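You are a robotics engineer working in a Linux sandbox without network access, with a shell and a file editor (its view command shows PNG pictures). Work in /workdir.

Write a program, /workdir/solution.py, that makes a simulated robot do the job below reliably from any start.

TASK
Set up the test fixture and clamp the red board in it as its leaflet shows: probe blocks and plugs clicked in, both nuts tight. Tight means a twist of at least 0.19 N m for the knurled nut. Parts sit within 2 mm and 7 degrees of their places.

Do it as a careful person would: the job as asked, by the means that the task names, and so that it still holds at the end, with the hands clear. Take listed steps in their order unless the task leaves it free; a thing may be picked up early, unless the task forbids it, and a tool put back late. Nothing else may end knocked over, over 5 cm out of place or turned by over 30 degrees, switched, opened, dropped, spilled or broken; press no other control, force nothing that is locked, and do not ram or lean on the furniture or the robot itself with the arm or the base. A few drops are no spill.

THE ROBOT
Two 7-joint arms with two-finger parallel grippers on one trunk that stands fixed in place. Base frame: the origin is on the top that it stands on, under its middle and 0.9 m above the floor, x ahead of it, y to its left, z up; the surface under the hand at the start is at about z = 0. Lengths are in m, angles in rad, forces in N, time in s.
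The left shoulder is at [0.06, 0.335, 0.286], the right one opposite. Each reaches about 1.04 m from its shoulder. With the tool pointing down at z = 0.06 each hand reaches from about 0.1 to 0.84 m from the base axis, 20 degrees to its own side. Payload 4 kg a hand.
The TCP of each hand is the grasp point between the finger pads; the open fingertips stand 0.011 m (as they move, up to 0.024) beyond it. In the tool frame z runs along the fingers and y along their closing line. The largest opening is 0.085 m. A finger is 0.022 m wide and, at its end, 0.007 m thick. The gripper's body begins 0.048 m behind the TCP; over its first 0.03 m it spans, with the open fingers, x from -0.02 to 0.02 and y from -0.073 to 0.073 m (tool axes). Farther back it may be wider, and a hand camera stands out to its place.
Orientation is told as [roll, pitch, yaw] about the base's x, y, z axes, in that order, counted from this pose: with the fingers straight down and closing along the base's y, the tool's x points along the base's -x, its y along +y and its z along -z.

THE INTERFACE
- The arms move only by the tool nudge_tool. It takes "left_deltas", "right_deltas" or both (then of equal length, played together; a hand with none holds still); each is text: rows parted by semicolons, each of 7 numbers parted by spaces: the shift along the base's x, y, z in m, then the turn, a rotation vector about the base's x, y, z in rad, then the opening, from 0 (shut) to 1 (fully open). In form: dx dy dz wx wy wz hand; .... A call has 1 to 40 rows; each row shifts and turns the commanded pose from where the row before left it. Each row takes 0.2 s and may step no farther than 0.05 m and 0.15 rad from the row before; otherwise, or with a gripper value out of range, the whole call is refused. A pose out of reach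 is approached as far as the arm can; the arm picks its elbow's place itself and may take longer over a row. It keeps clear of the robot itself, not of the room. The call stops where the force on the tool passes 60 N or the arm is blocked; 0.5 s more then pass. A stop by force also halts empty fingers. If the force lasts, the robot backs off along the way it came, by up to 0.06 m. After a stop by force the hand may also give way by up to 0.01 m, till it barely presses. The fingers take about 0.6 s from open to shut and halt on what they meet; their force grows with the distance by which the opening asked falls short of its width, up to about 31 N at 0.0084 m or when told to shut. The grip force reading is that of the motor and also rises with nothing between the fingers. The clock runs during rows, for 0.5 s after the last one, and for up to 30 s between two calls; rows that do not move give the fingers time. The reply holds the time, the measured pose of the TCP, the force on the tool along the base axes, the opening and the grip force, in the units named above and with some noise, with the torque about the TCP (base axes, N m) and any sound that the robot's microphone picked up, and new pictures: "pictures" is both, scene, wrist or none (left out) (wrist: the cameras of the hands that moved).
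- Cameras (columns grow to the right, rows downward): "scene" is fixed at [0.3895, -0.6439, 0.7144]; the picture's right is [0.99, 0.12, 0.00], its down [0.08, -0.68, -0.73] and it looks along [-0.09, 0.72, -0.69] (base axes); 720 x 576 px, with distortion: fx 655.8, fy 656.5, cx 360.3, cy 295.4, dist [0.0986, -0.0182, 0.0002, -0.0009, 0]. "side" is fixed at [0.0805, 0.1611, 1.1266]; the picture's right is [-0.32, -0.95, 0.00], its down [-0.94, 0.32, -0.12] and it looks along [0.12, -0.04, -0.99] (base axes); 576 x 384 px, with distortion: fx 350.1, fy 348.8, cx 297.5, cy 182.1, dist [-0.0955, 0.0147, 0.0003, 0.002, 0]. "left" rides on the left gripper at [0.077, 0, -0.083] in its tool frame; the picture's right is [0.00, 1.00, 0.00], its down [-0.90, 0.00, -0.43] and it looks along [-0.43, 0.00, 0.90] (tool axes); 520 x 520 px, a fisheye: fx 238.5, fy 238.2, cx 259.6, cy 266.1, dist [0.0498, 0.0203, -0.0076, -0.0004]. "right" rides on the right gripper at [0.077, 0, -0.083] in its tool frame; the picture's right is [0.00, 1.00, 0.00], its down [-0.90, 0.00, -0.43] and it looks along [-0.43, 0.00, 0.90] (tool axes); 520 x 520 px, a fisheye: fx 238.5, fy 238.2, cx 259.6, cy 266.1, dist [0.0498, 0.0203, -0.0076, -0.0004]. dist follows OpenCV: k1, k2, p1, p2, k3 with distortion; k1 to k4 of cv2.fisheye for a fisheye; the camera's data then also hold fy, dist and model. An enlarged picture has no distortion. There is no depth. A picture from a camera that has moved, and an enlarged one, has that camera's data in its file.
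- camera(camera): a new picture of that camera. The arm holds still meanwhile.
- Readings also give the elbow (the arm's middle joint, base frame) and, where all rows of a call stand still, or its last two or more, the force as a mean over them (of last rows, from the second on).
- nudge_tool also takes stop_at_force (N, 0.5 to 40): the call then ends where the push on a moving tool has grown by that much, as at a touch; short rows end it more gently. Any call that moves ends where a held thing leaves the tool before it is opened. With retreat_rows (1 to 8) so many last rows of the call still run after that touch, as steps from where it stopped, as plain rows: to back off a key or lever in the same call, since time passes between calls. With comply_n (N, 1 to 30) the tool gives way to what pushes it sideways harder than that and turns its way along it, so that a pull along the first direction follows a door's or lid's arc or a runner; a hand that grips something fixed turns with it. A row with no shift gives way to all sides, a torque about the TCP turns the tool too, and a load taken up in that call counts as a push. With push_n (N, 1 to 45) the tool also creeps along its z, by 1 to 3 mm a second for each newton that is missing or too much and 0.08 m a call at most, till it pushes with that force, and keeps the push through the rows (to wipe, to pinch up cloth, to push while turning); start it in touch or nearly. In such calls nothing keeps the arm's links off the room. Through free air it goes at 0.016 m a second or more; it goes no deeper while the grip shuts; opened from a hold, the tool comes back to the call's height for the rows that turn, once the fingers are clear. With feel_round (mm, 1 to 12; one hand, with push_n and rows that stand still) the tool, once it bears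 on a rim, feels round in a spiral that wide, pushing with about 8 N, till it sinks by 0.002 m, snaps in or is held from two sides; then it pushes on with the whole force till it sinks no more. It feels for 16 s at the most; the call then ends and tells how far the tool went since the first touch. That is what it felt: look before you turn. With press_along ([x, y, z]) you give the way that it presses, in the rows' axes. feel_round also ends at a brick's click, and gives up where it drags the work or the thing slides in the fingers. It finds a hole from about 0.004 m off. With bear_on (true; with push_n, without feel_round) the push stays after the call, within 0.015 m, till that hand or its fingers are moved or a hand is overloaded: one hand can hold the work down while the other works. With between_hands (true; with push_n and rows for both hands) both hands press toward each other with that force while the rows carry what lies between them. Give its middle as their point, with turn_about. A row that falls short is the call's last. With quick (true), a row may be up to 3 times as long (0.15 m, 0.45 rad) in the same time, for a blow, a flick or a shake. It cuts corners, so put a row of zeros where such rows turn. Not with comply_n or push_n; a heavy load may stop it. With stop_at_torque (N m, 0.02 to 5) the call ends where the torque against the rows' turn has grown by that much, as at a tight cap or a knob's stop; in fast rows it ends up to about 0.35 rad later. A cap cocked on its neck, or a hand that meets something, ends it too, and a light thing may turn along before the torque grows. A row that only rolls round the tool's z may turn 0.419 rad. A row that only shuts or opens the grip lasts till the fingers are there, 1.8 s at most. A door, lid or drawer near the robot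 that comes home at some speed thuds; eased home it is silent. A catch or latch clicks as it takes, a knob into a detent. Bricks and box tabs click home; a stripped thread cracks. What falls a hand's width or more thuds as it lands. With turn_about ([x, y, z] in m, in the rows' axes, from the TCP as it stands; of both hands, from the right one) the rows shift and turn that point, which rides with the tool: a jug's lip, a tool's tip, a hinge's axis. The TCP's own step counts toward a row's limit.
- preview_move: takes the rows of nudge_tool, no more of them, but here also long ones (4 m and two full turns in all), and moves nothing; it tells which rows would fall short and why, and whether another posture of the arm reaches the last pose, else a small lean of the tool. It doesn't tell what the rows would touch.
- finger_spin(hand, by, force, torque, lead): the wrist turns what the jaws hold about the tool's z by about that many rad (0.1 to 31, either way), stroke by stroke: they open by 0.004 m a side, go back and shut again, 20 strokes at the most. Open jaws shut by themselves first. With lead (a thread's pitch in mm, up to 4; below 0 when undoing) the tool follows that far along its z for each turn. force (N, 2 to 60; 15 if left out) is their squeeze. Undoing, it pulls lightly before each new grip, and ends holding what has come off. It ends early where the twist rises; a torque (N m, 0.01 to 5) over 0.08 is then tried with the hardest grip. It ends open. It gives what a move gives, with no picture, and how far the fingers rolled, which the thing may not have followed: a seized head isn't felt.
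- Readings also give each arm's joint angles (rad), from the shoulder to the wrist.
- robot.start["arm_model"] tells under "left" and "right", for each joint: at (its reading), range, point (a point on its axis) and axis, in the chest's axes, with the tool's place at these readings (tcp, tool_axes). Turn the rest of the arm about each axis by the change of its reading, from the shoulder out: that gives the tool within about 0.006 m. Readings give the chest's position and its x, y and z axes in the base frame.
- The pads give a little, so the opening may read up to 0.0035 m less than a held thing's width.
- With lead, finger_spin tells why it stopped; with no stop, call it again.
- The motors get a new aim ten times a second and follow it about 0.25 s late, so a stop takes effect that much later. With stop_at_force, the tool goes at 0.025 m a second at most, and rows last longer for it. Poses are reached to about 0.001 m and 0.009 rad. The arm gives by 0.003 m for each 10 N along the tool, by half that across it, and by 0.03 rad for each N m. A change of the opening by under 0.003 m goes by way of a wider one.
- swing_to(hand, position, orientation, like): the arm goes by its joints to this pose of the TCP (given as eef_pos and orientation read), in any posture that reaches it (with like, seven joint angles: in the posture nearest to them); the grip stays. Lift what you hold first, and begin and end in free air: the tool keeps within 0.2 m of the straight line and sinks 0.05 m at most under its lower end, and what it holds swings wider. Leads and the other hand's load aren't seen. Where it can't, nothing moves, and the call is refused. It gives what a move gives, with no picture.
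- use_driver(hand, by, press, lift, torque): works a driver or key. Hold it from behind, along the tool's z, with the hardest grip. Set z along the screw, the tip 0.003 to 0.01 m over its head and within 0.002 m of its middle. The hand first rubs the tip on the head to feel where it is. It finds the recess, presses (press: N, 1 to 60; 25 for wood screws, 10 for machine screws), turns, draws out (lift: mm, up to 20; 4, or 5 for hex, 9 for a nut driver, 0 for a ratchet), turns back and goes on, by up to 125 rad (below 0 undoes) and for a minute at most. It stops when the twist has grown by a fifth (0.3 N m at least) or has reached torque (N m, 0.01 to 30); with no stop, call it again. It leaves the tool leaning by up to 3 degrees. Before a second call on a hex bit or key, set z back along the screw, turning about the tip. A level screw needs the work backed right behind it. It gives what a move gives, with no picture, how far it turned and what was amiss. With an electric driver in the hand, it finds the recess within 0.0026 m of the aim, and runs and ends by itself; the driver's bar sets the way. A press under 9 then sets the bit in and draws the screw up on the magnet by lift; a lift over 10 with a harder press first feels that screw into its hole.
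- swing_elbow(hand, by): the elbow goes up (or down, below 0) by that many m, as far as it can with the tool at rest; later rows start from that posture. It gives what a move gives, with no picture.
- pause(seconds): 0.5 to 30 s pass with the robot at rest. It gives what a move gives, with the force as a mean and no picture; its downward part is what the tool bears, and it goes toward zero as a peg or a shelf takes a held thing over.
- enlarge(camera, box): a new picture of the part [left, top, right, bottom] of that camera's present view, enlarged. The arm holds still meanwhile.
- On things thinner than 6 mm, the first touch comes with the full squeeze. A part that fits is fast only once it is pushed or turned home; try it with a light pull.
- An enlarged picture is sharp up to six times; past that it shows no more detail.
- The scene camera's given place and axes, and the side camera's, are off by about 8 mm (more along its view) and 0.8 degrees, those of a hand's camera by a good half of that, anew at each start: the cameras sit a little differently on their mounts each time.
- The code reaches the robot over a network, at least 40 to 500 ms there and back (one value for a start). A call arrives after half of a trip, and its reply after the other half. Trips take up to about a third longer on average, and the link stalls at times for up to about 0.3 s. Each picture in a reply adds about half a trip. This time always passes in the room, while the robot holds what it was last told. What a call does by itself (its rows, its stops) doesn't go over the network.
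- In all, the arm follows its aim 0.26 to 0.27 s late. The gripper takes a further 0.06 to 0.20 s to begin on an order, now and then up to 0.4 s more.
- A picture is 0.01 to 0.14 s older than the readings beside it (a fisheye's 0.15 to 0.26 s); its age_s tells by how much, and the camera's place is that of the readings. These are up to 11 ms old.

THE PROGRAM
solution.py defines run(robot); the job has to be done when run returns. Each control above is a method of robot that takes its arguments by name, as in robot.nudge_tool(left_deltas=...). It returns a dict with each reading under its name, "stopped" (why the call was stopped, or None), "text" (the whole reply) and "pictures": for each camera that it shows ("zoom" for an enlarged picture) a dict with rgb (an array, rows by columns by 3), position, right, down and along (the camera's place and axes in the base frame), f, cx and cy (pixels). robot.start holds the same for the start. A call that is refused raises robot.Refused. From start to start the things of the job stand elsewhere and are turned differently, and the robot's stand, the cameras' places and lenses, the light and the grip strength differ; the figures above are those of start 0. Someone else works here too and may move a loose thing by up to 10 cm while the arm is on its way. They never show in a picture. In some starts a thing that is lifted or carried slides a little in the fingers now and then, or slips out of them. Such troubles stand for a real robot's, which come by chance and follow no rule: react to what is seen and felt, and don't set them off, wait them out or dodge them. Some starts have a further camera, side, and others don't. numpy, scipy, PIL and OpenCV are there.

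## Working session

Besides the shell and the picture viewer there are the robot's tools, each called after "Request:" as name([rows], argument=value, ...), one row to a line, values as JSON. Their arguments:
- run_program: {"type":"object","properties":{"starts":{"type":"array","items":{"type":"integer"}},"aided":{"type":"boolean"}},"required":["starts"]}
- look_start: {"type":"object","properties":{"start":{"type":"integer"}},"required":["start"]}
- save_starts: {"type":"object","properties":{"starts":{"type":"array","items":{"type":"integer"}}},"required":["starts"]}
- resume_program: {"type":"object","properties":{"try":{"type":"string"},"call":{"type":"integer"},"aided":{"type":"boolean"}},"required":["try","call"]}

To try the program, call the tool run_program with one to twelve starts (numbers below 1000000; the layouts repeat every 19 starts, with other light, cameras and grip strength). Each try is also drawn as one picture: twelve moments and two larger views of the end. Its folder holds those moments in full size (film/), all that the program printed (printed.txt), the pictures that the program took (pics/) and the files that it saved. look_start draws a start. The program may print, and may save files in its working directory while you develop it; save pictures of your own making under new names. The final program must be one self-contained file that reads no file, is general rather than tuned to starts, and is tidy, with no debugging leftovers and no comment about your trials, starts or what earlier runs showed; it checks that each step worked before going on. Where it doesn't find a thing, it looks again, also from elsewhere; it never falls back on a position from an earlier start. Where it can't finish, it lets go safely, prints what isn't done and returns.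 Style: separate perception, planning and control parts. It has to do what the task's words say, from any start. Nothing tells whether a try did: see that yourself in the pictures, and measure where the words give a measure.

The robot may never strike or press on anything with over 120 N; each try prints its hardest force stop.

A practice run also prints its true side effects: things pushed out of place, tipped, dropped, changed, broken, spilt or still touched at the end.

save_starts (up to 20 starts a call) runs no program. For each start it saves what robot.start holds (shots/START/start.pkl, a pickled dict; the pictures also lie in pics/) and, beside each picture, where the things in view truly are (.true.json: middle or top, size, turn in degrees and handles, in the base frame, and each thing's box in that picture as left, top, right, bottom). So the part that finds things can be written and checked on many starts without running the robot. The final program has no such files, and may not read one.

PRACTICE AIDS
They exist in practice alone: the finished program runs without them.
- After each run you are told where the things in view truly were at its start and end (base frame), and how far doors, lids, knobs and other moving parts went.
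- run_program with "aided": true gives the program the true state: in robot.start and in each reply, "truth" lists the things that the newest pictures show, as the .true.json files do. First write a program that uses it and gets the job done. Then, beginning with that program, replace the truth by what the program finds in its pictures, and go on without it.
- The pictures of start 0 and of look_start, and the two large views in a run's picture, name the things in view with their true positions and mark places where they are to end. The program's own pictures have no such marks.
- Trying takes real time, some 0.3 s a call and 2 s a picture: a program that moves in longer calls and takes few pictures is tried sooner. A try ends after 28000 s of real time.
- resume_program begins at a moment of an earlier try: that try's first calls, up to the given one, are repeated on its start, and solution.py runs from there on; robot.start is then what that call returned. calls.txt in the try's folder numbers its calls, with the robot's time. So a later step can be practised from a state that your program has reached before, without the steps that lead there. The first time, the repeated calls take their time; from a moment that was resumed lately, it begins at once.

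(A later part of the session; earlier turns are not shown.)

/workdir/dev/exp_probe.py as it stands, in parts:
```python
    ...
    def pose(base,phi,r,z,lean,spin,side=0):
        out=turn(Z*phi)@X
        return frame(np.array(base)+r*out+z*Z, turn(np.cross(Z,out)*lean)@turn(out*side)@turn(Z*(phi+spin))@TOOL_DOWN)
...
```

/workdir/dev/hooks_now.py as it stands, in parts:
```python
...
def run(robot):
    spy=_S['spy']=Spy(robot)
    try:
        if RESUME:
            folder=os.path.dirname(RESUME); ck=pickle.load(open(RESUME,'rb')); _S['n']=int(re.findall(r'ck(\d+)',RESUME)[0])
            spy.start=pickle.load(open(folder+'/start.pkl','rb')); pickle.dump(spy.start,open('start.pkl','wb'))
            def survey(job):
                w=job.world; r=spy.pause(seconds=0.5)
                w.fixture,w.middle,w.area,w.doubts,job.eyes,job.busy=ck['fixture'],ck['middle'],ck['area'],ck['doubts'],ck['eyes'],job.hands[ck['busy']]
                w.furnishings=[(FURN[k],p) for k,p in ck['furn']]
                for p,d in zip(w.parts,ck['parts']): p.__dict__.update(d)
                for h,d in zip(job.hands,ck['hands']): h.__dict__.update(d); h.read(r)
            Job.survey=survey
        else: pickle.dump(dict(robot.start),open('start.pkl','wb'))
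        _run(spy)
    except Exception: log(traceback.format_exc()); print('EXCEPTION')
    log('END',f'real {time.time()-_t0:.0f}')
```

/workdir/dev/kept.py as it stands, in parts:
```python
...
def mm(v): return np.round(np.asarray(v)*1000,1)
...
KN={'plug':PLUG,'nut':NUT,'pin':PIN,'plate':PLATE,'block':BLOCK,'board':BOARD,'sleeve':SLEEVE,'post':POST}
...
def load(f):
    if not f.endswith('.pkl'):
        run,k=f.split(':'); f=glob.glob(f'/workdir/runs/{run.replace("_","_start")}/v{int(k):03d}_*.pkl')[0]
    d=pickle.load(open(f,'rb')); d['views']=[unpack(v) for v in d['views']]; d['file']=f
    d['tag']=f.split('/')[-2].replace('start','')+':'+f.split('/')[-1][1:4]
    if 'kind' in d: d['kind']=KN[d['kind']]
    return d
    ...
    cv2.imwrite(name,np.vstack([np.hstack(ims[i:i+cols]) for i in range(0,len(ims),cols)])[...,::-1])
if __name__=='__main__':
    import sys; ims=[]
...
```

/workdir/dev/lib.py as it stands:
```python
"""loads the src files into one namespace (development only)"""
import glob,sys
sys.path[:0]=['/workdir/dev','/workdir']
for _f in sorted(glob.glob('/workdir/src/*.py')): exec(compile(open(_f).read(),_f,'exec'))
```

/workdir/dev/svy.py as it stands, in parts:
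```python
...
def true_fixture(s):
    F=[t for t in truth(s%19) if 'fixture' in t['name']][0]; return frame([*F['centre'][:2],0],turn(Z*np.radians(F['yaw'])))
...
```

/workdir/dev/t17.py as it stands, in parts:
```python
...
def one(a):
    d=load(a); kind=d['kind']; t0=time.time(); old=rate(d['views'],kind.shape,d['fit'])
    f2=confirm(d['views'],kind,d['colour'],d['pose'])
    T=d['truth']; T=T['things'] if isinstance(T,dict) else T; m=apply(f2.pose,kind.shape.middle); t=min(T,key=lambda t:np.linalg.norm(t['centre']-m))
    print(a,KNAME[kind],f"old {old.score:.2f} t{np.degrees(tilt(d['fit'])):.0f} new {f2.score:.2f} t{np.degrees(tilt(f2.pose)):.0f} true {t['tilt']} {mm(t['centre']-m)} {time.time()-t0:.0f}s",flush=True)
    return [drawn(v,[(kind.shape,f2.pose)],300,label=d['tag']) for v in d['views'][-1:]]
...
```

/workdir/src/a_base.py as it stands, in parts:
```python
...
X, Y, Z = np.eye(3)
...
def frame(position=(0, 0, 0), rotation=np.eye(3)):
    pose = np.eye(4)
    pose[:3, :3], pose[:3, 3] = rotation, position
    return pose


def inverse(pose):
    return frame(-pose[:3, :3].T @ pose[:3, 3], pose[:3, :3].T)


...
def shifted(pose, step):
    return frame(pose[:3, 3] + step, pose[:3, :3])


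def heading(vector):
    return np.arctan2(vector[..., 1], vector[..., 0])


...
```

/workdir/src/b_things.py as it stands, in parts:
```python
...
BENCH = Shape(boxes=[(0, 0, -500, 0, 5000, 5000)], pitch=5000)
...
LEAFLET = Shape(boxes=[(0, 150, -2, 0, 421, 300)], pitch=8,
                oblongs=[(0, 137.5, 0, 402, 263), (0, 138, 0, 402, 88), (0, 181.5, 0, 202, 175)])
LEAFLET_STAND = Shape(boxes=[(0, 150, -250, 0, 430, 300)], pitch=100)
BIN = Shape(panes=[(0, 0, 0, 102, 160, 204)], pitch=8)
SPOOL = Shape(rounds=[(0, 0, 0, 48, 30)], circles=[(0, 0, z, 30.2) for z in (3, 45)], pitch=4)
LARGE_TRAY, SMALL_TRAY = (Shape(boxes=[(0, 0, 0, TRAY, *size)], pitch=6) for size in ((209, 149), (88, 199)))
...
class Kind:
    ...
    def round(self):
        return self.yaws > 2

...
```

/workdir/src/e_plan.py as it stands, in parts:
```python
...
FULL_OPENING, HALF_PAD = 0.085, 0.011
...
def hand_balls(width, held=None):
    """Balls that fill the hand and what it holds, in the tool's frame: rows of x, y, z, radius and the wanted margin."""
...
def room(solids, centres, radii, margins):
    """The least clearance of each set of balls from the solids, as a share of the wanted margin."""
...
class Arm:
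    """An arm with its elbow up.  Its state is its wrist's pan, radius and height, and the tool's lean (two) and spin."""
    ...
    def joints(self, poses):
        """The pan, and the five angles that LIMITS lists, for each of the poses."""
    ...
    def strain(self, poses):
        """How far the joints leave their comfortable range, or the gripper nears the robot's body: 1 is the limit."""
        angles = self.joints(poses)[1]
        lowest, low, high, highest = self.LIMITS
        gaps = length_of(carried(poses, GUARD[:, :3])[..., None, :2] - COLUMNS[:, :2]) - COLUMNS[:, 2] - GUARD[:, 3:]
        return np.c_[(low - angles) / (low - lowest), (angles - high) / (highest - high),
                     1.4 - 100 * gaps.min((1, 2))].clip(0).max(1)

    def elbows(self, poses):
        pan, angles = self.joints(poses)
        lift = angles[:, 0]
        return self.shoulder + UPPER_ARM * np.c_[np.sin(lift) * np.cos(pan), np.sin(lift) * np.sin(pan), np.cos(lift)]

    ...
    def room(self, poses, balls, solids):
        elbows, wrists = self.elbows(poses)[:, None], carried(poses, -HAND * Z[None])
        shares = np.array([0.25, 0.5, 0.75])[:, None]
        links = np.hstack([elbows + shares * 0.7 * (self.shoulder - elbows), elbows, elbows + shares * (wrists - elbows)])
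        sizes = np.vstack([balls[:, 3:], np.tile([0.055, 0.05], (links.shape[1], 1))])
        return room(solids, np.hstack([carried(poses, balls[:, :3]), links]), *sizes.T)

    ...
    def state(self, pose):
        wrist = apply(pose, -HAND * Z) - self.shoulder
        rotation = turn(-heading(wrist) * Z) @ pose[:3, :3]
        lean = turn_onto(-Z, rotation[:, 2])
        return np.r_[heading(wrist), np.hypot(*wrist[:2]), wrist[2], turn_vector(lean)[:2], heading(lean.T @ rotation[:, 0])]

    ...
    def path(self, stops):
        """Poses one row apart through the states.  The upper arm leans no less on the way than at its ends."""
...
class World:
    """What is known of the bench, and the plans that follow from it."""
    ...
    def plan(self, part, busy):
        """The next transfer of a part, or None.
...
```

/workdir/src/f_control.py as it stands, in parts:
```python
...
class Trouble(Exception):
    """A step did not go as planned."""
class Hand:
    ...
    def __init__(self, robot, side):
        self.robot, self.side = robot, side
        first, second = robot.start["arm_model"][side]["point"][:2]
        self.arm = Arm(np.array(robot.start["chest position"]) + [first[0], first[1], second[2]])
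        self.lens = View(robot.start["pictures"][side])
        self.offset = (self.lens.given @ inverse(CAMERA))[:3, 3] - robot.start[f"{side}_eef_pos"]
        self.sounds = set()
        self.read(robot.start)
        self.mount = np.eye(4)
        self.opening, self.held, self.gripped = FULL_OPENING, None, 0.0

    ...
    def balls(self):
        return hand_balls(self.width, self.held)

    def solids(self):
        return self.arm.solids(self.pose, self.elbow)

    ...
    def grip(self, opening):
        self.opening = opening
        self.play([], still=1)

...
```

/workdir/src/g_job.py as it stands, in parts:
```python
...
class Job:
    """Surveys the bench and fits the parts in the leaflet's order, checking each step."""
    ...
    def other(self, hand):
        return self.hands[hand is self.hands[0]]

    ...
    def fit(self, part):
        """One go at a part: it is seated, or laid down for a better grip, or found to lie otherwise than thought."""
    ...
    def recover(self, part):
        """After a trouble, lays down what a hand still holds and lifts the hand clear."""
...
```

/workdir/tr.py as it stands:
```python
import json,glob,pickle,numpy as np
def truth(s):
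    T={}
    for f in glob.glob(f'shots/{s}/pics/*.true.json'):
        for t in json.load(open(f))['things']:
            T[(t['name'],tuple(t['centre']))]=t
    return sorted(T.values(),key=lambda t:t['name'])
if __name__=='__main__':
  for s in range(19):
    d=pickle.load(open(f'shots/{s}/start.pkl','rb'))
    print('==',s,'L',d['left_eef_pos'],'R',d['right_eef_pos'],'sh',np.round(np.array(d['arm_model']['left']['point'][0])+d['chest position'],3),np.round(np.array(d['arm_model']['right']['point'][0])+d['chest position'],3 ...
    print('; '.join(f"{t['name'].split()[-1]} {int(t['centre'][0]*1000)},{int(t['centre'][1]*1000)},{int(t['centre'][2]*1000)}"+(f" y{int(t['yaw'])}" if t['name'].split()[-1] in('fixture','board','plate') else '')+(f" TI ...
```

```bash
cd /workdir/dev && python3 show.py 021_start54 165 240 -j | cut -c1-260 | head -40; cat svy.py
```

```text
== 021_start54
[179 277s] NOTE yellow-block:0.57 n 1 lost []
[179 277s] PLAN yellow probe block L STAGE 1.98 lean 45 45 w 29.7 short 0 real 641
[184 294s] confirm v007 0.67 [0.2 -2.5 0] [0 0 0.1] at [141.8 404.7 7.9] tilt 90 true[0.2 2.3 0.1] t90
[187 300s] took w 29.7 of 29.7 [-0.1 0 0.7]
[187 300s] TROUBLE there is no clear route for the left hand
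[193 317s] PLAN yellow probe block L STAGE 2.15 lean 45 45 w 29.7 short 0 real 703
[197 329s] confirm v008 0.63 [0.1 0 -4.] [0.1 -0.2 -0.4] at [319.6 -145.1 7.9] tilt 90 true[0.4 2.1 0.1] t90
[200 335s] took w 30.0 of 29.7 [1. 0 -0.5]
[200 335s] TROUBLE there is no clear route for the left hand
[206 348s] PLAN yellow probe block L STAGE 2.14 lean 45 45 w 29.7 short 0 real 751
[210 359s] confirm v009 0.61 [0.4 -0.4 -3.3] [-0.1 0.2 -1.7] at [320.6 -145.2 7.9] tilt 90 true[0.4 2.2 0.1] t90
[213 366s] took w 29.9 of 29.7 [0.6 0 -0.1]
[213 366s] TROUBLE there is no clear route for the left hand
[219 379s] PLAN yellow probe block L STAGE 2.17 lean 45 45 w 29.7 short 0 real 800
[223 394s] confirm v010 0.67 [-0.5 0.2 -3.] [-0.1 -0.1 0.2] at [320.1 -145.5 7.9] tilt 90 true[-0.1 1.5 0.1] t90
[226 400s] took w 30.1 of 29.7 [0.1 0 -0.3]
[231 412s] again yellow probe block
[231 412s] PLAN yellow probe block R seat 0.25 lean 0 0 w 15.8 short 0 real 843
[236 428s] confirm v011 0.91 [-0.3 0.7 -6.1] [-0.2 0 -0.1] at [159.7 155.1 9.5] tilt 0 true[0.3 -1.1 2.5] t0
[236 428s] again yellow probe block
[236 428s] PLAN yellow probe block R seat 0.25 lean 0 0 w 15.8 short 0 real 865
[240 433s] confirm v012 0.81 [-0.3 0 0] [0 0 0.1] at [159.4 155.1 9.5] tilt 0 true[0.6 -1.1 2.5] t0
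"""loads collected survey pictures (development only)"""
from lib import *
import pickle,glob,time
from tr import truth
np.set_printoptions(precision=2,suppress=True,linewidth=200)
def mm(v): return np.round(np.asarray(v)*1000,1)
def dpose(a,b): return f"{mm(a[:3,3]-b[:3,3])} {np.round(np.degrees(turn_vector(a[:3,:3]@b[:3,:3].T)),1)}"
def unpack(d):
    g=d['given']; pic=dict(position=g[:3,3],right=g[:3,0],down=g[:3,1],along=g[:3,2],f=d['focal'][0],fy=d['focal'][1],cx=d['centre'][0],cy=d['centre'][1],rgb=cv2.imdecode(d['png'],1))
    if d['fisheye'] is not None: pic.update(model='fisheye',dist=d['fisheye'])
    return View(pic,cover=[(Shape(boxes=b/MM,rounds=r/MM,pitch=50),p) for b,r,p in d['cover']],white=d['white'])
def load(s):
    d=pickle.load(open(sorted(glob.glob(f'/workdir/runs/*_start{s}/survey.pkl'))[-1],'rb'))
    d['shots']=[(side,unpack(w),[unpack(t) for t in ts],unpack(f)) for side,w,ts,f in d['shots']]
    return d
def true_fixture(s):
    F=[t for t in truth(s%19) if 'fixture' in t['name']][0]; return frame([*F['centre'][:2],0],turn(Z*np.radians(F['yaw'])))
def prepared(s):
    import os
    f=f'/workdir/dev/prep/{s}.pkl'; d=load(s)
    if not os.path.exists(f):
        os.makedirs('/workdir/dev/prep',exist_ok=True)
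        pickle.dump(calibrate([[x[3] for x in d['shots'] if x[0]==side] for side in('left','right')],d['fixture']),open(f,'wb'))
    mounts,d['fixture'],d['n']=pickle.load(open(f,'rb')); d['mounts']=mounts
    for side,w,ts,f in d['shots']:
        for v in (w,*ts,f): v.pose=v.given@mounts[side=='right']
    for x in d['shots']: x[1].white=bench_white(x[1].rgb)
    d['area']=WORK_AREA+d['fixture'][1,3]*Y
    return d
KN={'plug':PLUG,'nut':NUT,'pin':PIN,'plate':PLATE,'block':BLOCK,'board':BOARD,'sleeve':SLEEVE,'post':POST}
def overheads(d): d['chart']=Chart(*d['area'],0.7*MM); return [overhead(x[1],x[2],d['chart']) for x in d['shots']]
KNAME={v:k for k,v in KN.items()}
def body_of(d): return [(MAST,np.eye(4))]+[(OTHER_BASE,frame(sh*[1,1,0])) for sh in d['shoulders']]
def judge(s,sightings):
    T=[t for t in truth(s%19) if 'fixture' not in t['name']]; out=[]; low=(9,''); plug=False
    for score,kind,colour,pose in sightings:
        m=apply(pose,kind.shape.middle); c=[t for t in T if np.linalg.norm(m[:2]-t['centre'][:2])<0.012]
        ok=c and KN[c[0]['name'].split()[-1]] is kind
        if ok:
            t=c[0]; T.remove(t); e=mm(m-t['centre']); dy=(np.degrees(heading(pose[:3,0]))-t['yaw']+180/kind.yaws)%(360/kind.yaws)-180/kind.yaws if not kind.round else 0
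            odd=np.abs(e).max()>3.2 or abs(dy)>4 or abs(np.degrees(tilt(pose))-t['tilt'])>5; low=min(low,(round(float(score),2),KNAME[kind]))
            if odd: out.append(f"{KNAME[kind]} {score:.2f} [{e} yaw{dy:.0f} tilt {np.degrees(tilt(pose)):.0f}/{t['tilt']}]")
        elif kind is PLUG and colour=='white' and not plug: plug=True; out.append(f"wplug {score:.2f} {mm(m).astype(int)[:2]}")
        elif score>0.38 or c: out.append(f"<{KNAME[kind]} {score:.2f} {mm(m).astype(int)} t{np.degrees(tilt(pose)):.0f}{' is '+c[0]['name'] if c else ''}>")
    return f"{s} low {low} "+'; '.join(out)+(f" | MISSED {[(t['name'],t['centre']) for t in T]}" if T else '')
def tpose(th):
    kind=KN[th['name'].split()[-1]]; R=turn(Z*np.radians(th['yaw']))
    if th['tilt']>60: R=R@ON_SIDE[0]
    return kind,kind.shape.resting(R,*th['centre'][:2],th['foot_top_z'][0])
def crop(v,shape,pose,half=40,draw=True,k=3):
    c=v.project(apply(pose,shape.middle)); im=cv2.getRectSubPix(v.rgb,(2*half,2*half),tuple(map(float,c))); im=cv2.resize(im,None,fx=k,fy=k,interpolation=cv2.INTER_CUBIC)
    im=np.clip(im*(200/v.white),0,255).astype(np.uint8)
    if draw:
        for u in Outline(v,shape,pose).pixels: q=(u-c+half)*k-.5; cv2.circle(im,(int(q[0]*16),int(q[1]*16)),12,(0,255,0),-1,cv2.LINE_AA,4)
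    return im
SH=[LEAFLET,BIN,SPOOL,LARGE_TRAY,SMALL_TRAY]
def world_of(s,d=None,parts=True):
    d=d or prepared(s); w=World([Arm(sh) for sh in d['shoulders']],d['fixture']); w.furnishings=[(SH[k],p) for k,p in pickle.load(open(f'/workdir/dev/prep/clutter{s}.pkl','rb'))]
    w.furnishings+=[(LEAFLET_STAND,p) for sh,p in w.furnishings if sh is LEAFLET]
    if parts:
        for p,q in zip(w.parts,pickle.load(open(f'/workdir/dev/prep/found{s}.pkl','rb'))): p.pose=q
    return w
```

```bash
cd /workdir/dev && cat > ckw.py <<'E'
"""worlds from checkpoints (development only)"""
from kept import *
FURN=[LEAFLET,BIN,SPOOL,LARGE_TRAY,SMALL_TRAY,LEAFLET_STAND,BENCH]
def arms_of(st):
    out=[]
    for side in('left','right'):
        a,b=st['arm_model'][side]['point'][:2]; out.append(Arm(np.array(st['chest position'])+[a[0],a[1],b[2]]))
    return out
def world_at(a):
    run,k=a.split(':'); folder=f'/workdir/runs/{run.replace("_","_start")}'
    ck=pickle.load(open(f'{folder}/ck{k}.pkl','rb')); st=pickle.load(open(folder+'/start.pkl','rb'))
    w=World(arms_of(st),ck['fixture']); w.middle,w.area,w.doubts=ck['middle'],ck['area'],ck['doubts']; w.furnishings=[(FURN[k],p) for k,p in ck['furn']]
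    for p,d in zip(w.parts,ck['parts']): p.__dict__.update(d)
    return w,ck
def name_of(shape):
    return next((k for k,v in globals().items() if v is shape and k.isupper()),None) or next((k for k,v in KN.items() if v.shape is shape),'?')
def worst(arm,poses,balls,solids):
    r=[(arm.room(poses,balls,[s]),name_of(s[0])) for s in solids]; f,n=min(r,key=lambda x:x[0].min()); return f"{n} {f.min():.2f}@{f.argmin()}/{len(poses)}"
E
cat > t20.py <<'E'
from ckw import *
import sys
for a in sys.argv[1:]:
    w,ck=world_at(a); part=next(p for p in w.parts if not p.seated); tr=w.plan(part,w.arms[ck['busy']]); arm=tr.arm
    held=(part.kind.shape,inverse(tr.grip.tool)); balls=hand_balls(tr.grip.width,held); balls=np.c_[balls[:,:4],balls[:,4].clip(0.025)]
    start,goal=tr.pick,shifted(tr.goal@tr.grip.tool,0.03*Z); part.pose=None; solids=w.solids(arm)
    print(a,part.name,tr.cost,mm(start[:3,3]),mm(goal[:3,3]),arm.state(start),arm.state(goal),arm.joints(np.array([start,goal]))[1],arm.room(np.array([start,goal]),balls,solids))
    tight=arm.room(np.array([start,goal]),balls,solids)
    for height,detour in itertools.product((0,0.1,0.17,0.27,0.32),(False,True)):
        up,down=(arm.state(shifted(pose,Z*max(0.025*np.clip(1-free,0,1),height-pose[2,3]))) for pose,free in zip((start,goal),tight))
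        across=[np.r_[up[0],0.42,up[2:]],np.r_[down[0],0.42,down[2:]]] if detour else []
        poses=arm.path([arm.state(start),up,*across,down,arm.state(goal)])
        print('  ',height,detour,worst(arm,poses,balls,solids),f'strain {arm.strain(poses).max():.2f}')
E
OMP_NUM_THREADS=1 python3 t20.py 021_24:169 021_24:191 021_54:193
```

```text
021_24:169 blue probe block 1.962233830216346 [519.9 309.9  28.2] [520.   76.8  55.8] [ 0.41  0.5  -0.04 -0.72  0.31  1.17] [-0.8   0.66 -0.01  0.55  0.56  2.37] [[ 0.97  1.66 -0.84  1.06 -0.53]
 [ 1.2   0.93  0.52  1.63 -2.5 ]] [0.08 1.2 ]
   0 False BENCH -1.72@7/15 strain 0.01
   0 True BENCH -1.72@9/23 strain 0.90
   0.1 False sleeve -0.40@7/18 strain 0.01
   0.1 True FIXTURE -0.57@10/26 strain 0.69
   0.17 False BENCH 1.20@20/21 strain 0.21
   0.17 True BENCH 1.20@28/29 strain 0.45
   0.27 False BENCH 1.20@25/26 strain 1.00
   0.27 True BENCH 1.20@33/34 strain 0.97
   0.32 False BENCH 1.20@28/29 strain 1.63
   0.32 True BENCH 1.20@36/37 strain 1.51
021_24:191 blue probe block 1.9406523292026583 [159.5 430.3  26.8] [520.   76.8  55.8] [ 1.25  0.33 -0.03 -0.22  0.71  0.33] [-0.8   0.66 -0.01  0.55  0.56  2.37] [[ 0.83  2.26 -0.29  0.79 -0.05]
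 [ 1.2   0.93  0.52  1.63 -2.5 ]] [-0.01  1.2 ]
   0 False LARGE_TRAY -0.40@7/20 strain 0.01
   0 True FIXTURE -0.47@17/26 strain 0.88
   0.1 False sleeve 0.91@16/22 strain 0.01
   0.1 True FIXTURE -0.19@17/28 strain 0.71
   0.17 False BENCH 1.20@25/26 strain 0.23
   0.17 True BENCH 1.20@31/32 strain 0.46
   0.27 False BENCH 1.20@30/31 strain 1.04
   0.27 True BENCH 1.20@35/36 strain 0.97
   0.32 False BENCH 1.20@33/34 strain 1.63
   0.32 True BENCH 1.20@37/38 strain 1.46
021_54:193 yellow probe block 2.1527089530724735 [ 324.9 -129.7   30. ] [ 338.2 -145.    55.8] [-0.64  0.42 -0.04 -0.75 -0.24  1.88] [-0.76  0.69 -0.01 -0.54  0.57 -2.38] [[ 0.9   1.94 -1.56  0.74 -0.43]
 [ 1.28  0.73 -0.52  1.74  2.45]] [0.16 0.61]
   0 False BENCH -0.02@13/33 strain 0.26
   0 True SMALL_TRAY -0.38@13/40 strain 0.87
   0.1 False BIN 0.61@34/35 strain 0.24
   0.1 True BIN 0.61@41/42 strain 0.70
   0.17 False BIN 0.61@38/39 strain 0.67
   0.17 True BIN 0.61@45/46 strain 0.63
   0.27 False BIN 0.61@43/44 strain 1.47
   0.27 True BIN 0.61@50/51 strain 1.45
   0.32 False BIN 0.61@46/47 strain 1.85
   0.32 True BIN 0.61@52/53 strain 1.72
```

```bash
cd /workdir/dev && cat > dry.py <<'E'
"""a dry job: the real planning and sequencing on an ideal robot (development only)"""
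from ckw import *
import time
LOG=[]
class DryHand(Hand):
    def __init__(s,side,arm,pose):
        s.side,s.arm,s.pose=side,arm,pose; s.elbow=arm.elbows(pose[None])[0]; s.opening=s.width=FULL_OPENING; s.held=None; s.gripped=0; s.sounds=set(); s.report=''; s.rows=0
    def play(s,poses,still=0,**o):
        if len(poses):
            P=np.array(poses); st=s.arm.strain(P); s.rows+=len(P)
            if st.max()>=1: LOG.append(f"STRAIN {s.side} {st.max():.2f}@{st.argmax()}/{len(P)} {np.round(s.arm.joints(P[[st.argmax()]])[1][0],2)}")
            s.pose=P[-1]; s.elbow=s.arm.elbows(P[-1:])[0]
        if s.opening: s.width=s.opening
        return True
    def look(s,*a): return s.pose
    def holds(s,w): return w>0
    def raise_elbow(s): pass
    def tighten(s,level): return True
    def press(s,force,feel=None): s.pose=shifted(s.pose,-0.008*Z)
class DryJob(Job):
    def __init__(s,world,poses,busy=1):
        s.world=world; s.hands=[DryHand(n,a,p) for n,a,p in zip(('left','right'),world.arms,poses)]; s.busy=s.hands[busy]; s.eyes=[]
    def measure(s,part,views): part.vague=False
    def sits(s,part,views): return part.fast
    def take(s,hand,part,grip): super().take(hand,part,grip); hand.width=grip.width
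    def aim(s,hand,part,goal): return s.world.fixture@goal@inverse(hand.held[1])
    def drive(s,hand,part,level,feel): hand.pose=frame([*hand.pose[:2,3],level],hand.pose[:3,:3]); return True
    def search(s,part): raise Trouble('LOST')
_ti=Trouble.__init__
def _t(self,*a): _ti(self,*a); LOG.append(a[0])
Trouble.__init__=_t
_plan=World.plan
def _p(w,part,busy):
    r=_plan(w,part,busy); LOG.append('none' if r is None else f"{'LR'[w.arms.index(r.arm)]}{'' if r.seating else '>'}{r.cost:.1f}/{np.degrees(np.arccos(-r.pick[2,2])):.0f}/{np.degrees(np.arccos(-(r.goal@r.grip.tool)[2,2])):.0f}"); return r
World.plan=_p
def do_part(job,part,goes=6):
    LOG.clear()
    for _ in range(goes):
        part.goes+=1
        try: job.fit(part)
        except Trouble: job.recover(part)
        if part.seated or part.pose is None: break
    return list(LOG)
def job_at(a):
    w,ck=world_at(a); return DryJob(w,[h['pose'] for h in ck['hands']],ck['busy'])
if __name__=='__main__':
    import sys
    for a in sys.argv[1:]:
        job=job_at(a); part=next(p for p in job.world.parts if not p.seated); t0=time.time()
        _mw=Job.make_way
        def mw(s,busy,way,margin):
            r=_mw(s,busy,way,margin)
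            if r<0.01:
                idle=s.other(busy); b=busy.balls(); b[:,4]=0.05
                LOG.append(f"way {r:.3f} idle {np.round(idle.arm.state(idle.pose),2)} {[round(float(0.05*busy.arm.room(way,b,[x]).min()),3) for x in idle.solids()]}")
            return r
        DryJob.make_way=mw
        print(a,part.name,*do_part(job,part,3),part.seated,f'{time.time()-t0:.0f}s',sep='\n  ')
E
OMP_NUM_THREADS=1 python3 dry.py 021_24:169 021_54:193
```

```text
021_24:169
  blue probe block
  L>2.0/45/45
  way -0.019 idle [ 0.2   0.41  0.32  0.    0.   -1.6 ] [-0.019, 0.322, 0.225, 0.013]
  way -0.037 idle [ 0.2   0.41  0.32  0.    0.   -1.6 ] [-0.037, 0.309, 0.128, 0.013]
  way -0.037 idle [ 0.2   0.41  0.32  0.    0.   -1.6 ] [-0.037, 0.31, 0.152, 0.013]
  there is no clear route for the left hand
  STRAIN left 3.47@12/13 [ 1.11  2.92 -2.09  0.82  1.29]
  STRAIN left 3.45@0/3 [ 1.16  2.92 -2.12  0.85  1.34]
  STRAIN left 3.48@2/3 [ 1.04  2.93 -2.03  0.79  1.21]
  STRAIN left 3.46@0/3 [ 0.91  2.92 -1.9   0.74  1.02]
  R>5.4/27/63
  STRAIN left 2.72@0/16 [ 0.43  2.79 -1.2   0.75  0.11]
  way 0.006 idle [0.5  0.41 0.32 0.   0.   1.12] [0.163, 0.006, 0.26, 0.213]
  R0.2/0/0
  True
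  9s
021_54:193
  yellow probe block
  L>2.2/45/45
  way -0.004 idle [ 0.09  0.41  0.32  0.   -0.   -1.59] [-0.004, 0.257, 0.207, 0.046]
  there is no clear route for the left hand
  L>2.2/45/45
  way -0.004 idle [ 0.09  0.41  0.32  0.   -0.   -1.59] [-0.004, 0.257, 0.207, 0.046]
  way 0.002 idle [ 0.09  0.41  0.32  0.   -0.   -1.59] [0.002, 0.264, 0.236, 0.047]
  there is no clear route for the left hand
  L>2.2/45/45
  way -0.004 idle [ 0.09  0.41  0.32  0.   -0.   -1.59] [-0.004, 0.257, 0.207, 0.046]
  way 0.002 idle [ 0.09  0.41  0.32  0.   -0.   -1.59] [0.002, 0.264, 0.236, 0.047]
  there is no clear route for the left hand
  False
  19s
```

```bash
cd /workdir/dev && cat > t21.py <<'E'
from svy import *
for s in range(19):
    st=pickle.load(open(f'/workdir/shots/{s}/start.pkl','rb')); F=true_fixture(s)
    print(s,mm(F[:2,3]).astype(int),round(np.degrees(heading(F[:3,0]))),'L',mm(st['left_eef_pos']).astype(int),'R',mm(st['right_eef_pos']).astype(int),'scene',mm(st['pictures']['scene']['position']).astype(int),'side' in st['pictures'])
ims=[]
for s in (10,0,2):
    st=pickle.load(open(f'/workdir/shots/{s}/start.pkl','rb'))
    ims.append(np.hstack([cv2.resize(st['pictures'][c]['rgb'],(w,400),interpolation=cv2.INTER_AREA) for c,w in (('scene',500),('left',400),('right',400))]))
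cv2.imwrite('a.png',np.vstack(ims)[...,::-1])
E
OMP_NUM_THREADS=1 python3 t21.py
```

```text
Traceback (most recent call last):
  File "/workdir/dev/t21.py", line 3, in <module>
    st=pickle.load(open(f'/workdir/shots/{s}/start.pkl','rb')); F=true_fixture(s)
                                                                  ~~~~~~~~~~~~^^^
  File "/workdir/dev/svy.py", line 17, in true_fixture
    F=[t for t in truth(s%19) if 'fixture' in t['name']][0]; return frame([*F['centre'][:2],0],turn(Z*np.radians(F['yaw'])))
      ~~~~~~~~~~~~~~~~~~~~~~~~~~~~~~~~~~~~~~~~~~~~~~~~~~^^^
IndexError: list index out of range
```

View /workdir/dev/a.png

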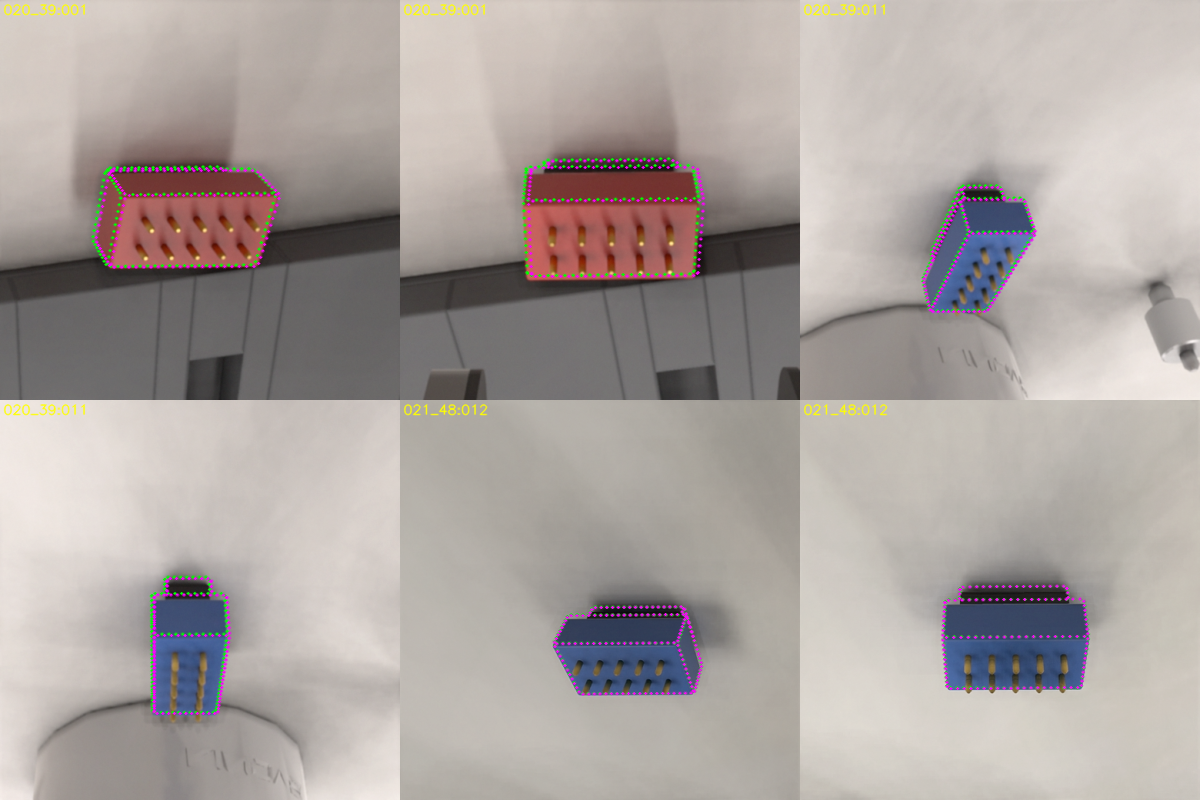

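```bash
cd /workdir/dev && ls ../shots | tr '\n' ' '; cat ../tr.py; cat > t21.py <<'E'
from svy import *
for s in range(19):
    st=pickle.load(open(f'/workdir/shots/{s}/start.pkl','rb')); F=pickle.load(open(f'prep/{s}.pkl','rb'))[1]
    print(s,mm(F[:2,3]).astype(int),round(np.degrees(heading(F[:3,0]))),'L',mm(st['left_eef_pos']).astype(int),'R',mm(st['right_eef_pos']).astype(int),'scene',mm(st['pictures']['scene']['position']).astype(int),'side' in st['pictures'])
ims=[]
for s in (10,0,2):
    st=pickle.load(open(f'/workdir/shots/{s}/start.pkl','rb'))
    ims.append(np.hstack([cv2.resize(st['pictures'][c]['rgb'],(w,400),interpolation=cv2.INTER_AREA) for c,w in (('scene',500),('left',400),('right',400))]))
cv2.imwrite('a.png',np.vstack(ims)[...,::-1])
E
OMP_NUM_THREADS=1 python3 t21.py
```

```text
0 1 10 11 12 13 14 15 16 17 18 2 3 4 5 6 7 8 9 import json,glob,pickle,numpy as np
def truth(s):
    T={}
    for f in glob.glob(f'shots/{s}/pics/*.true.json'):
        for t in json.load(open(f))['things']:
            T[(t['name'],tuple(t['centre']))]=t
    return sorted(T.values(),key=lambda t:t['name'])
if __name__=='__main__':
  for s in range(19):
    d=pickle.load(open(f'shots/{s}/start.pkl','rb'))
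    print('==',s,'L',d['left_eef_pos'],'R',d['right_eef_pos'],'sh',np.round(np.array(d['arm_model']['left']['point'][0])+d['chest position'],3),np.round(np.array(d['arm_model']['right']['point'][0])+d['chest position'],3))
    print('; '.join(f"{t['name'].split()[-1]} {int(t['centre'][0]*1000)},{int(t['centre'][1]*1000)},{int(t['centre'][2]*1000)}"+(f" y{int(t['yaw'])}" if t['name'].split()[-1] in('fixture','board','plate') else '')+(f" TILT{t['tilt']}" if t['tilt'] else '') for t in truth(s)))
0 [363 130] -90 L [417 529 281] R [375 -23 357] scene [ 389 -643  714] True
1 [308 200] -95 L [420 545 339] R [372  55 342] scene [  81   30 1081] True
2 [362 129] -90 L [402 553 328] R [452  81 278] scene [676 693 963] True
3 [320 223] 15 L [452 493 302] R [376   4 357] scene [-185  992 1052] True
4 [361 129] -90 L [491 506 282] R [375  28 346] scene [ 345 -500  890] True
5 [361 229] -90 L [440 593 264] R [451  89 306] scene [-210 -373  712] True
6 [362 130] -90 L [384 383 304] R [376   9 251] scene [ 329 1023 1032] True
7 [311  80] -90 L [456 472 277] R [375 -20 316] scene [  55 1333  516] True
8 [361 129] -90 L [457 494 279] R [373  46 348] scene [ 46 904 658] True
9 [362 130] -90 L [431 465 283] R [376  -1 333] scene [ 106   50 1078] True
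10 [328 454] -90 L [ 64 801 298] R [374  40 342] scene [ 735 1204  980] True
11 [312  79] -90 L [451 446 320] R [376 -10 262] scene [-235 -358  874] True
12 [361 130] -90 L [448 624 249] R [374  34 319] scene [704 762 816] True
13 [362 229] -90 L [426 459 316] R [373  41 257] scene [-233 1036  984] True
14 [361 229] -90 L [381 504 321] R [376   9 286] scene [ 341  153 1121] True
15 [362 129] -90 L [469 557 248] R [374  39 276] scene [249 942 710] True
16 [289 192] 92 L [427 619 262] R [371  61 254] scene [   4 1291  833] True
17 [361 229] -90 L [401 481 343] R [375  26 301] scene [ -2 874 836] True
18 [261 430] -90 L [ 64 801 264] R [376   9 345] scene [-649  943 1036] True
```

View /workdir/dev/a.png

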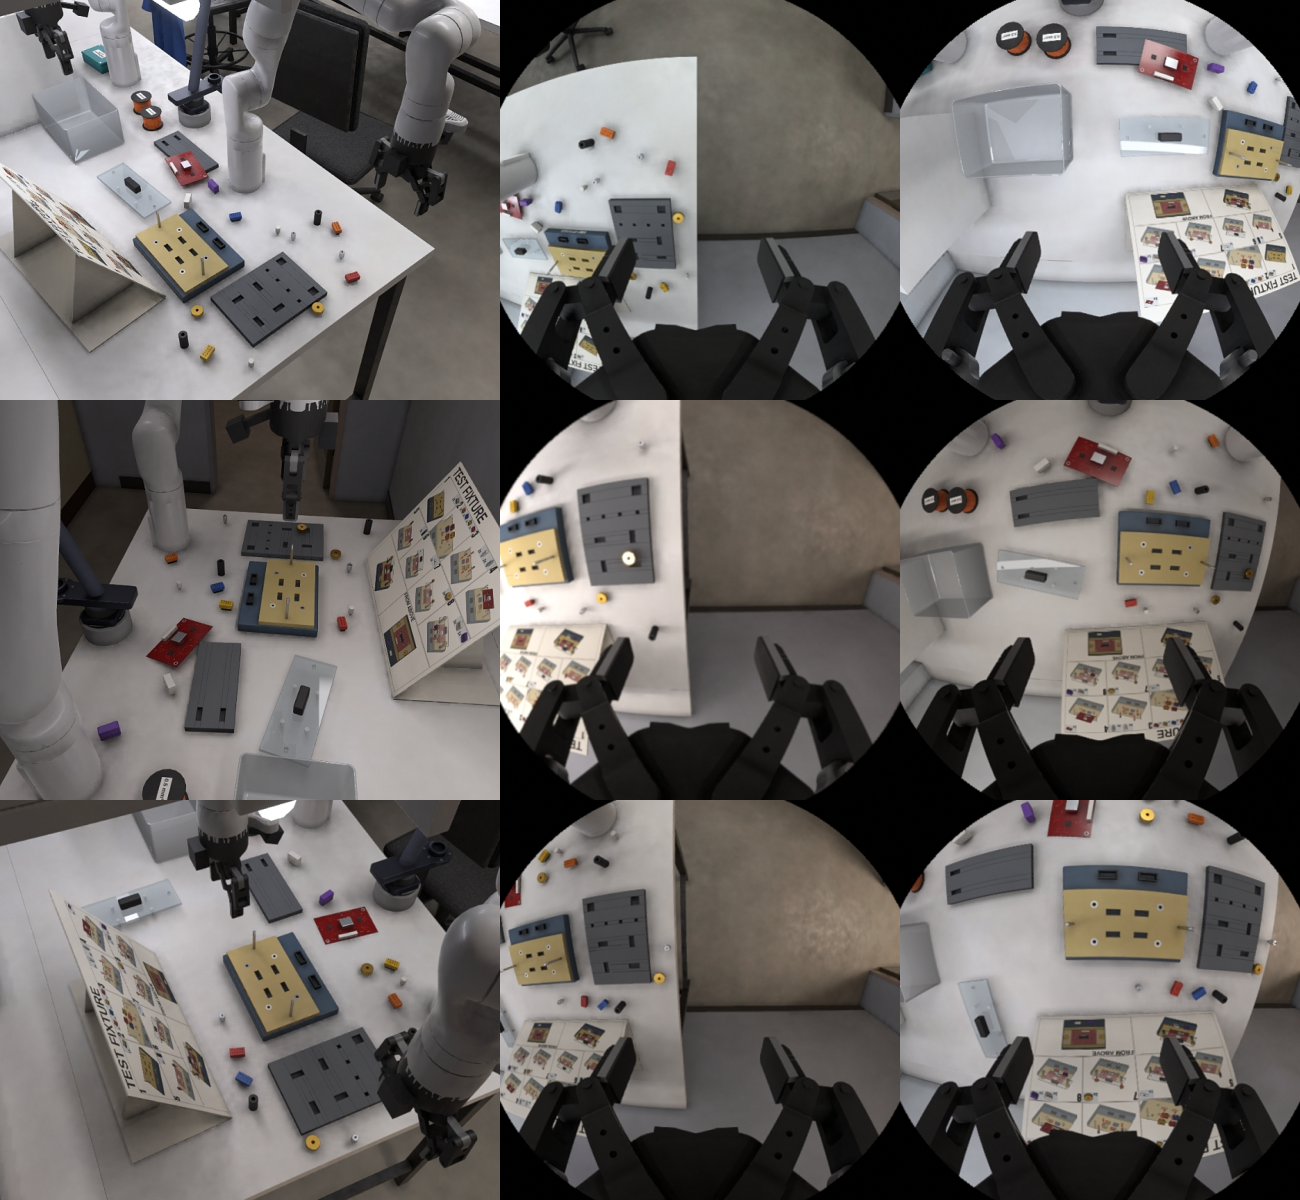

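```bash
cd /workdir/dev && cat > t22.py <<'E'
from svy import *
for s in range(19):
    F=pickle.load(open(f'prep/{s}.pkl','rb'))[1]; C=pickle.load(open(f'prep/clutter{s}.pkl','rb'))
    print(s,mm(F[:2,3]).astype(int),*[f"{['leaf','bin','spool','L','S'][k]}{mm(p[:2,3]-F[1,3]*Y[:2]).astype(int)}" for k,p in C if k<3])
ims=[]
for s in (3,5,7,8,13,16):
    st=pickle.load(open(f'/workdir/shots/{s}/start.pkl','rb')); ims.append(cv2.resize(st['pictures']['scene']['rgb'],(480,384),interpolation=cv2.INTER_AREA))
cv2.imwrite('a.png',np.vstack([np.hstack(ims[:3]),np.hstack(ims[3:])])[...,::-1])
E
OMP_NUM_THREADS=1 python3 t22.py
```

```text
0 [363 130] leaf[575 -38] bin[ 411 -560] spool[ 221 -481] spool[ 202 -570]
1 [308 200] leaf[582  92] bin[ 409 -526] spool[ 219 -452] spool[ 200 -541]
2 [362 129] leaf[572  20] bin[ 410 -555] spool[ 221 -484] spool[ 199 -576]
3 [320 223] leaf[556  59] bin[ 409 -549] spool[ 219 -476] spool[ 199 -565]
4 [361 129] leaf[564 -53] bin[ 409 -559] spool[ 219 -483] spool[ 199 -573]
5 [361 229] leaf[574  -1] bin[ 409 -558] spool[ 220 -481] spool[ 199 -570]
6 [362 130] leaf[ 561 -107] bin[ 410 -559] spool[ 221 -482] spool[ 200 -572]
7 [311  80] leaf[521  44] bin[ 360 -560] spool[ 170 -484] spool[ 149 -574]
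8 [361 129] leaf[575  58] bin[ 409 -558] spool[ 219 -482] spool[ 199 -572]
9 [362 130] leaf[543  66] bin[ 409 -560] spool[ 220 -481] spool[ 201 -570]
10 [328 454] leaf[ 455 -140] bin[ 312 -577] spool[ 122 -506] spool[ 102 -596]
11 [312  79] leaf[534  46] bin[ 359 -556] spool[ 170 -482] spool[ 151 -575]
12 [361 130] leaf[574 -36] bin[ 409 -558] spool[ 219 -482] spool[ 200 -571]
13 [362 229] leaf[574 -10] bin[ 410 -557] spool[ 220 -483] spool[ 199 -573]
14 [361 229] leaf[586 -19] bin[ 410 -559] spool[ 220 -482] spool[ 200 -571]
15 [362 129] leaf[575 -98] bin[ 411 -557] spool[ 221 -481] spool[ 201 -571]
16 [289 192] leaf[550  62] bin[ 409 -521] spool[ 219 -443] spool[ 200 -533]
17 [361 229] leaf[565 115] bin[ 410 -558] spool[ 220 -482] spool[ 199 -572]
18 [261 430] leaf[448  10] bin[ 312 -556] spool[ 122 -480]
```

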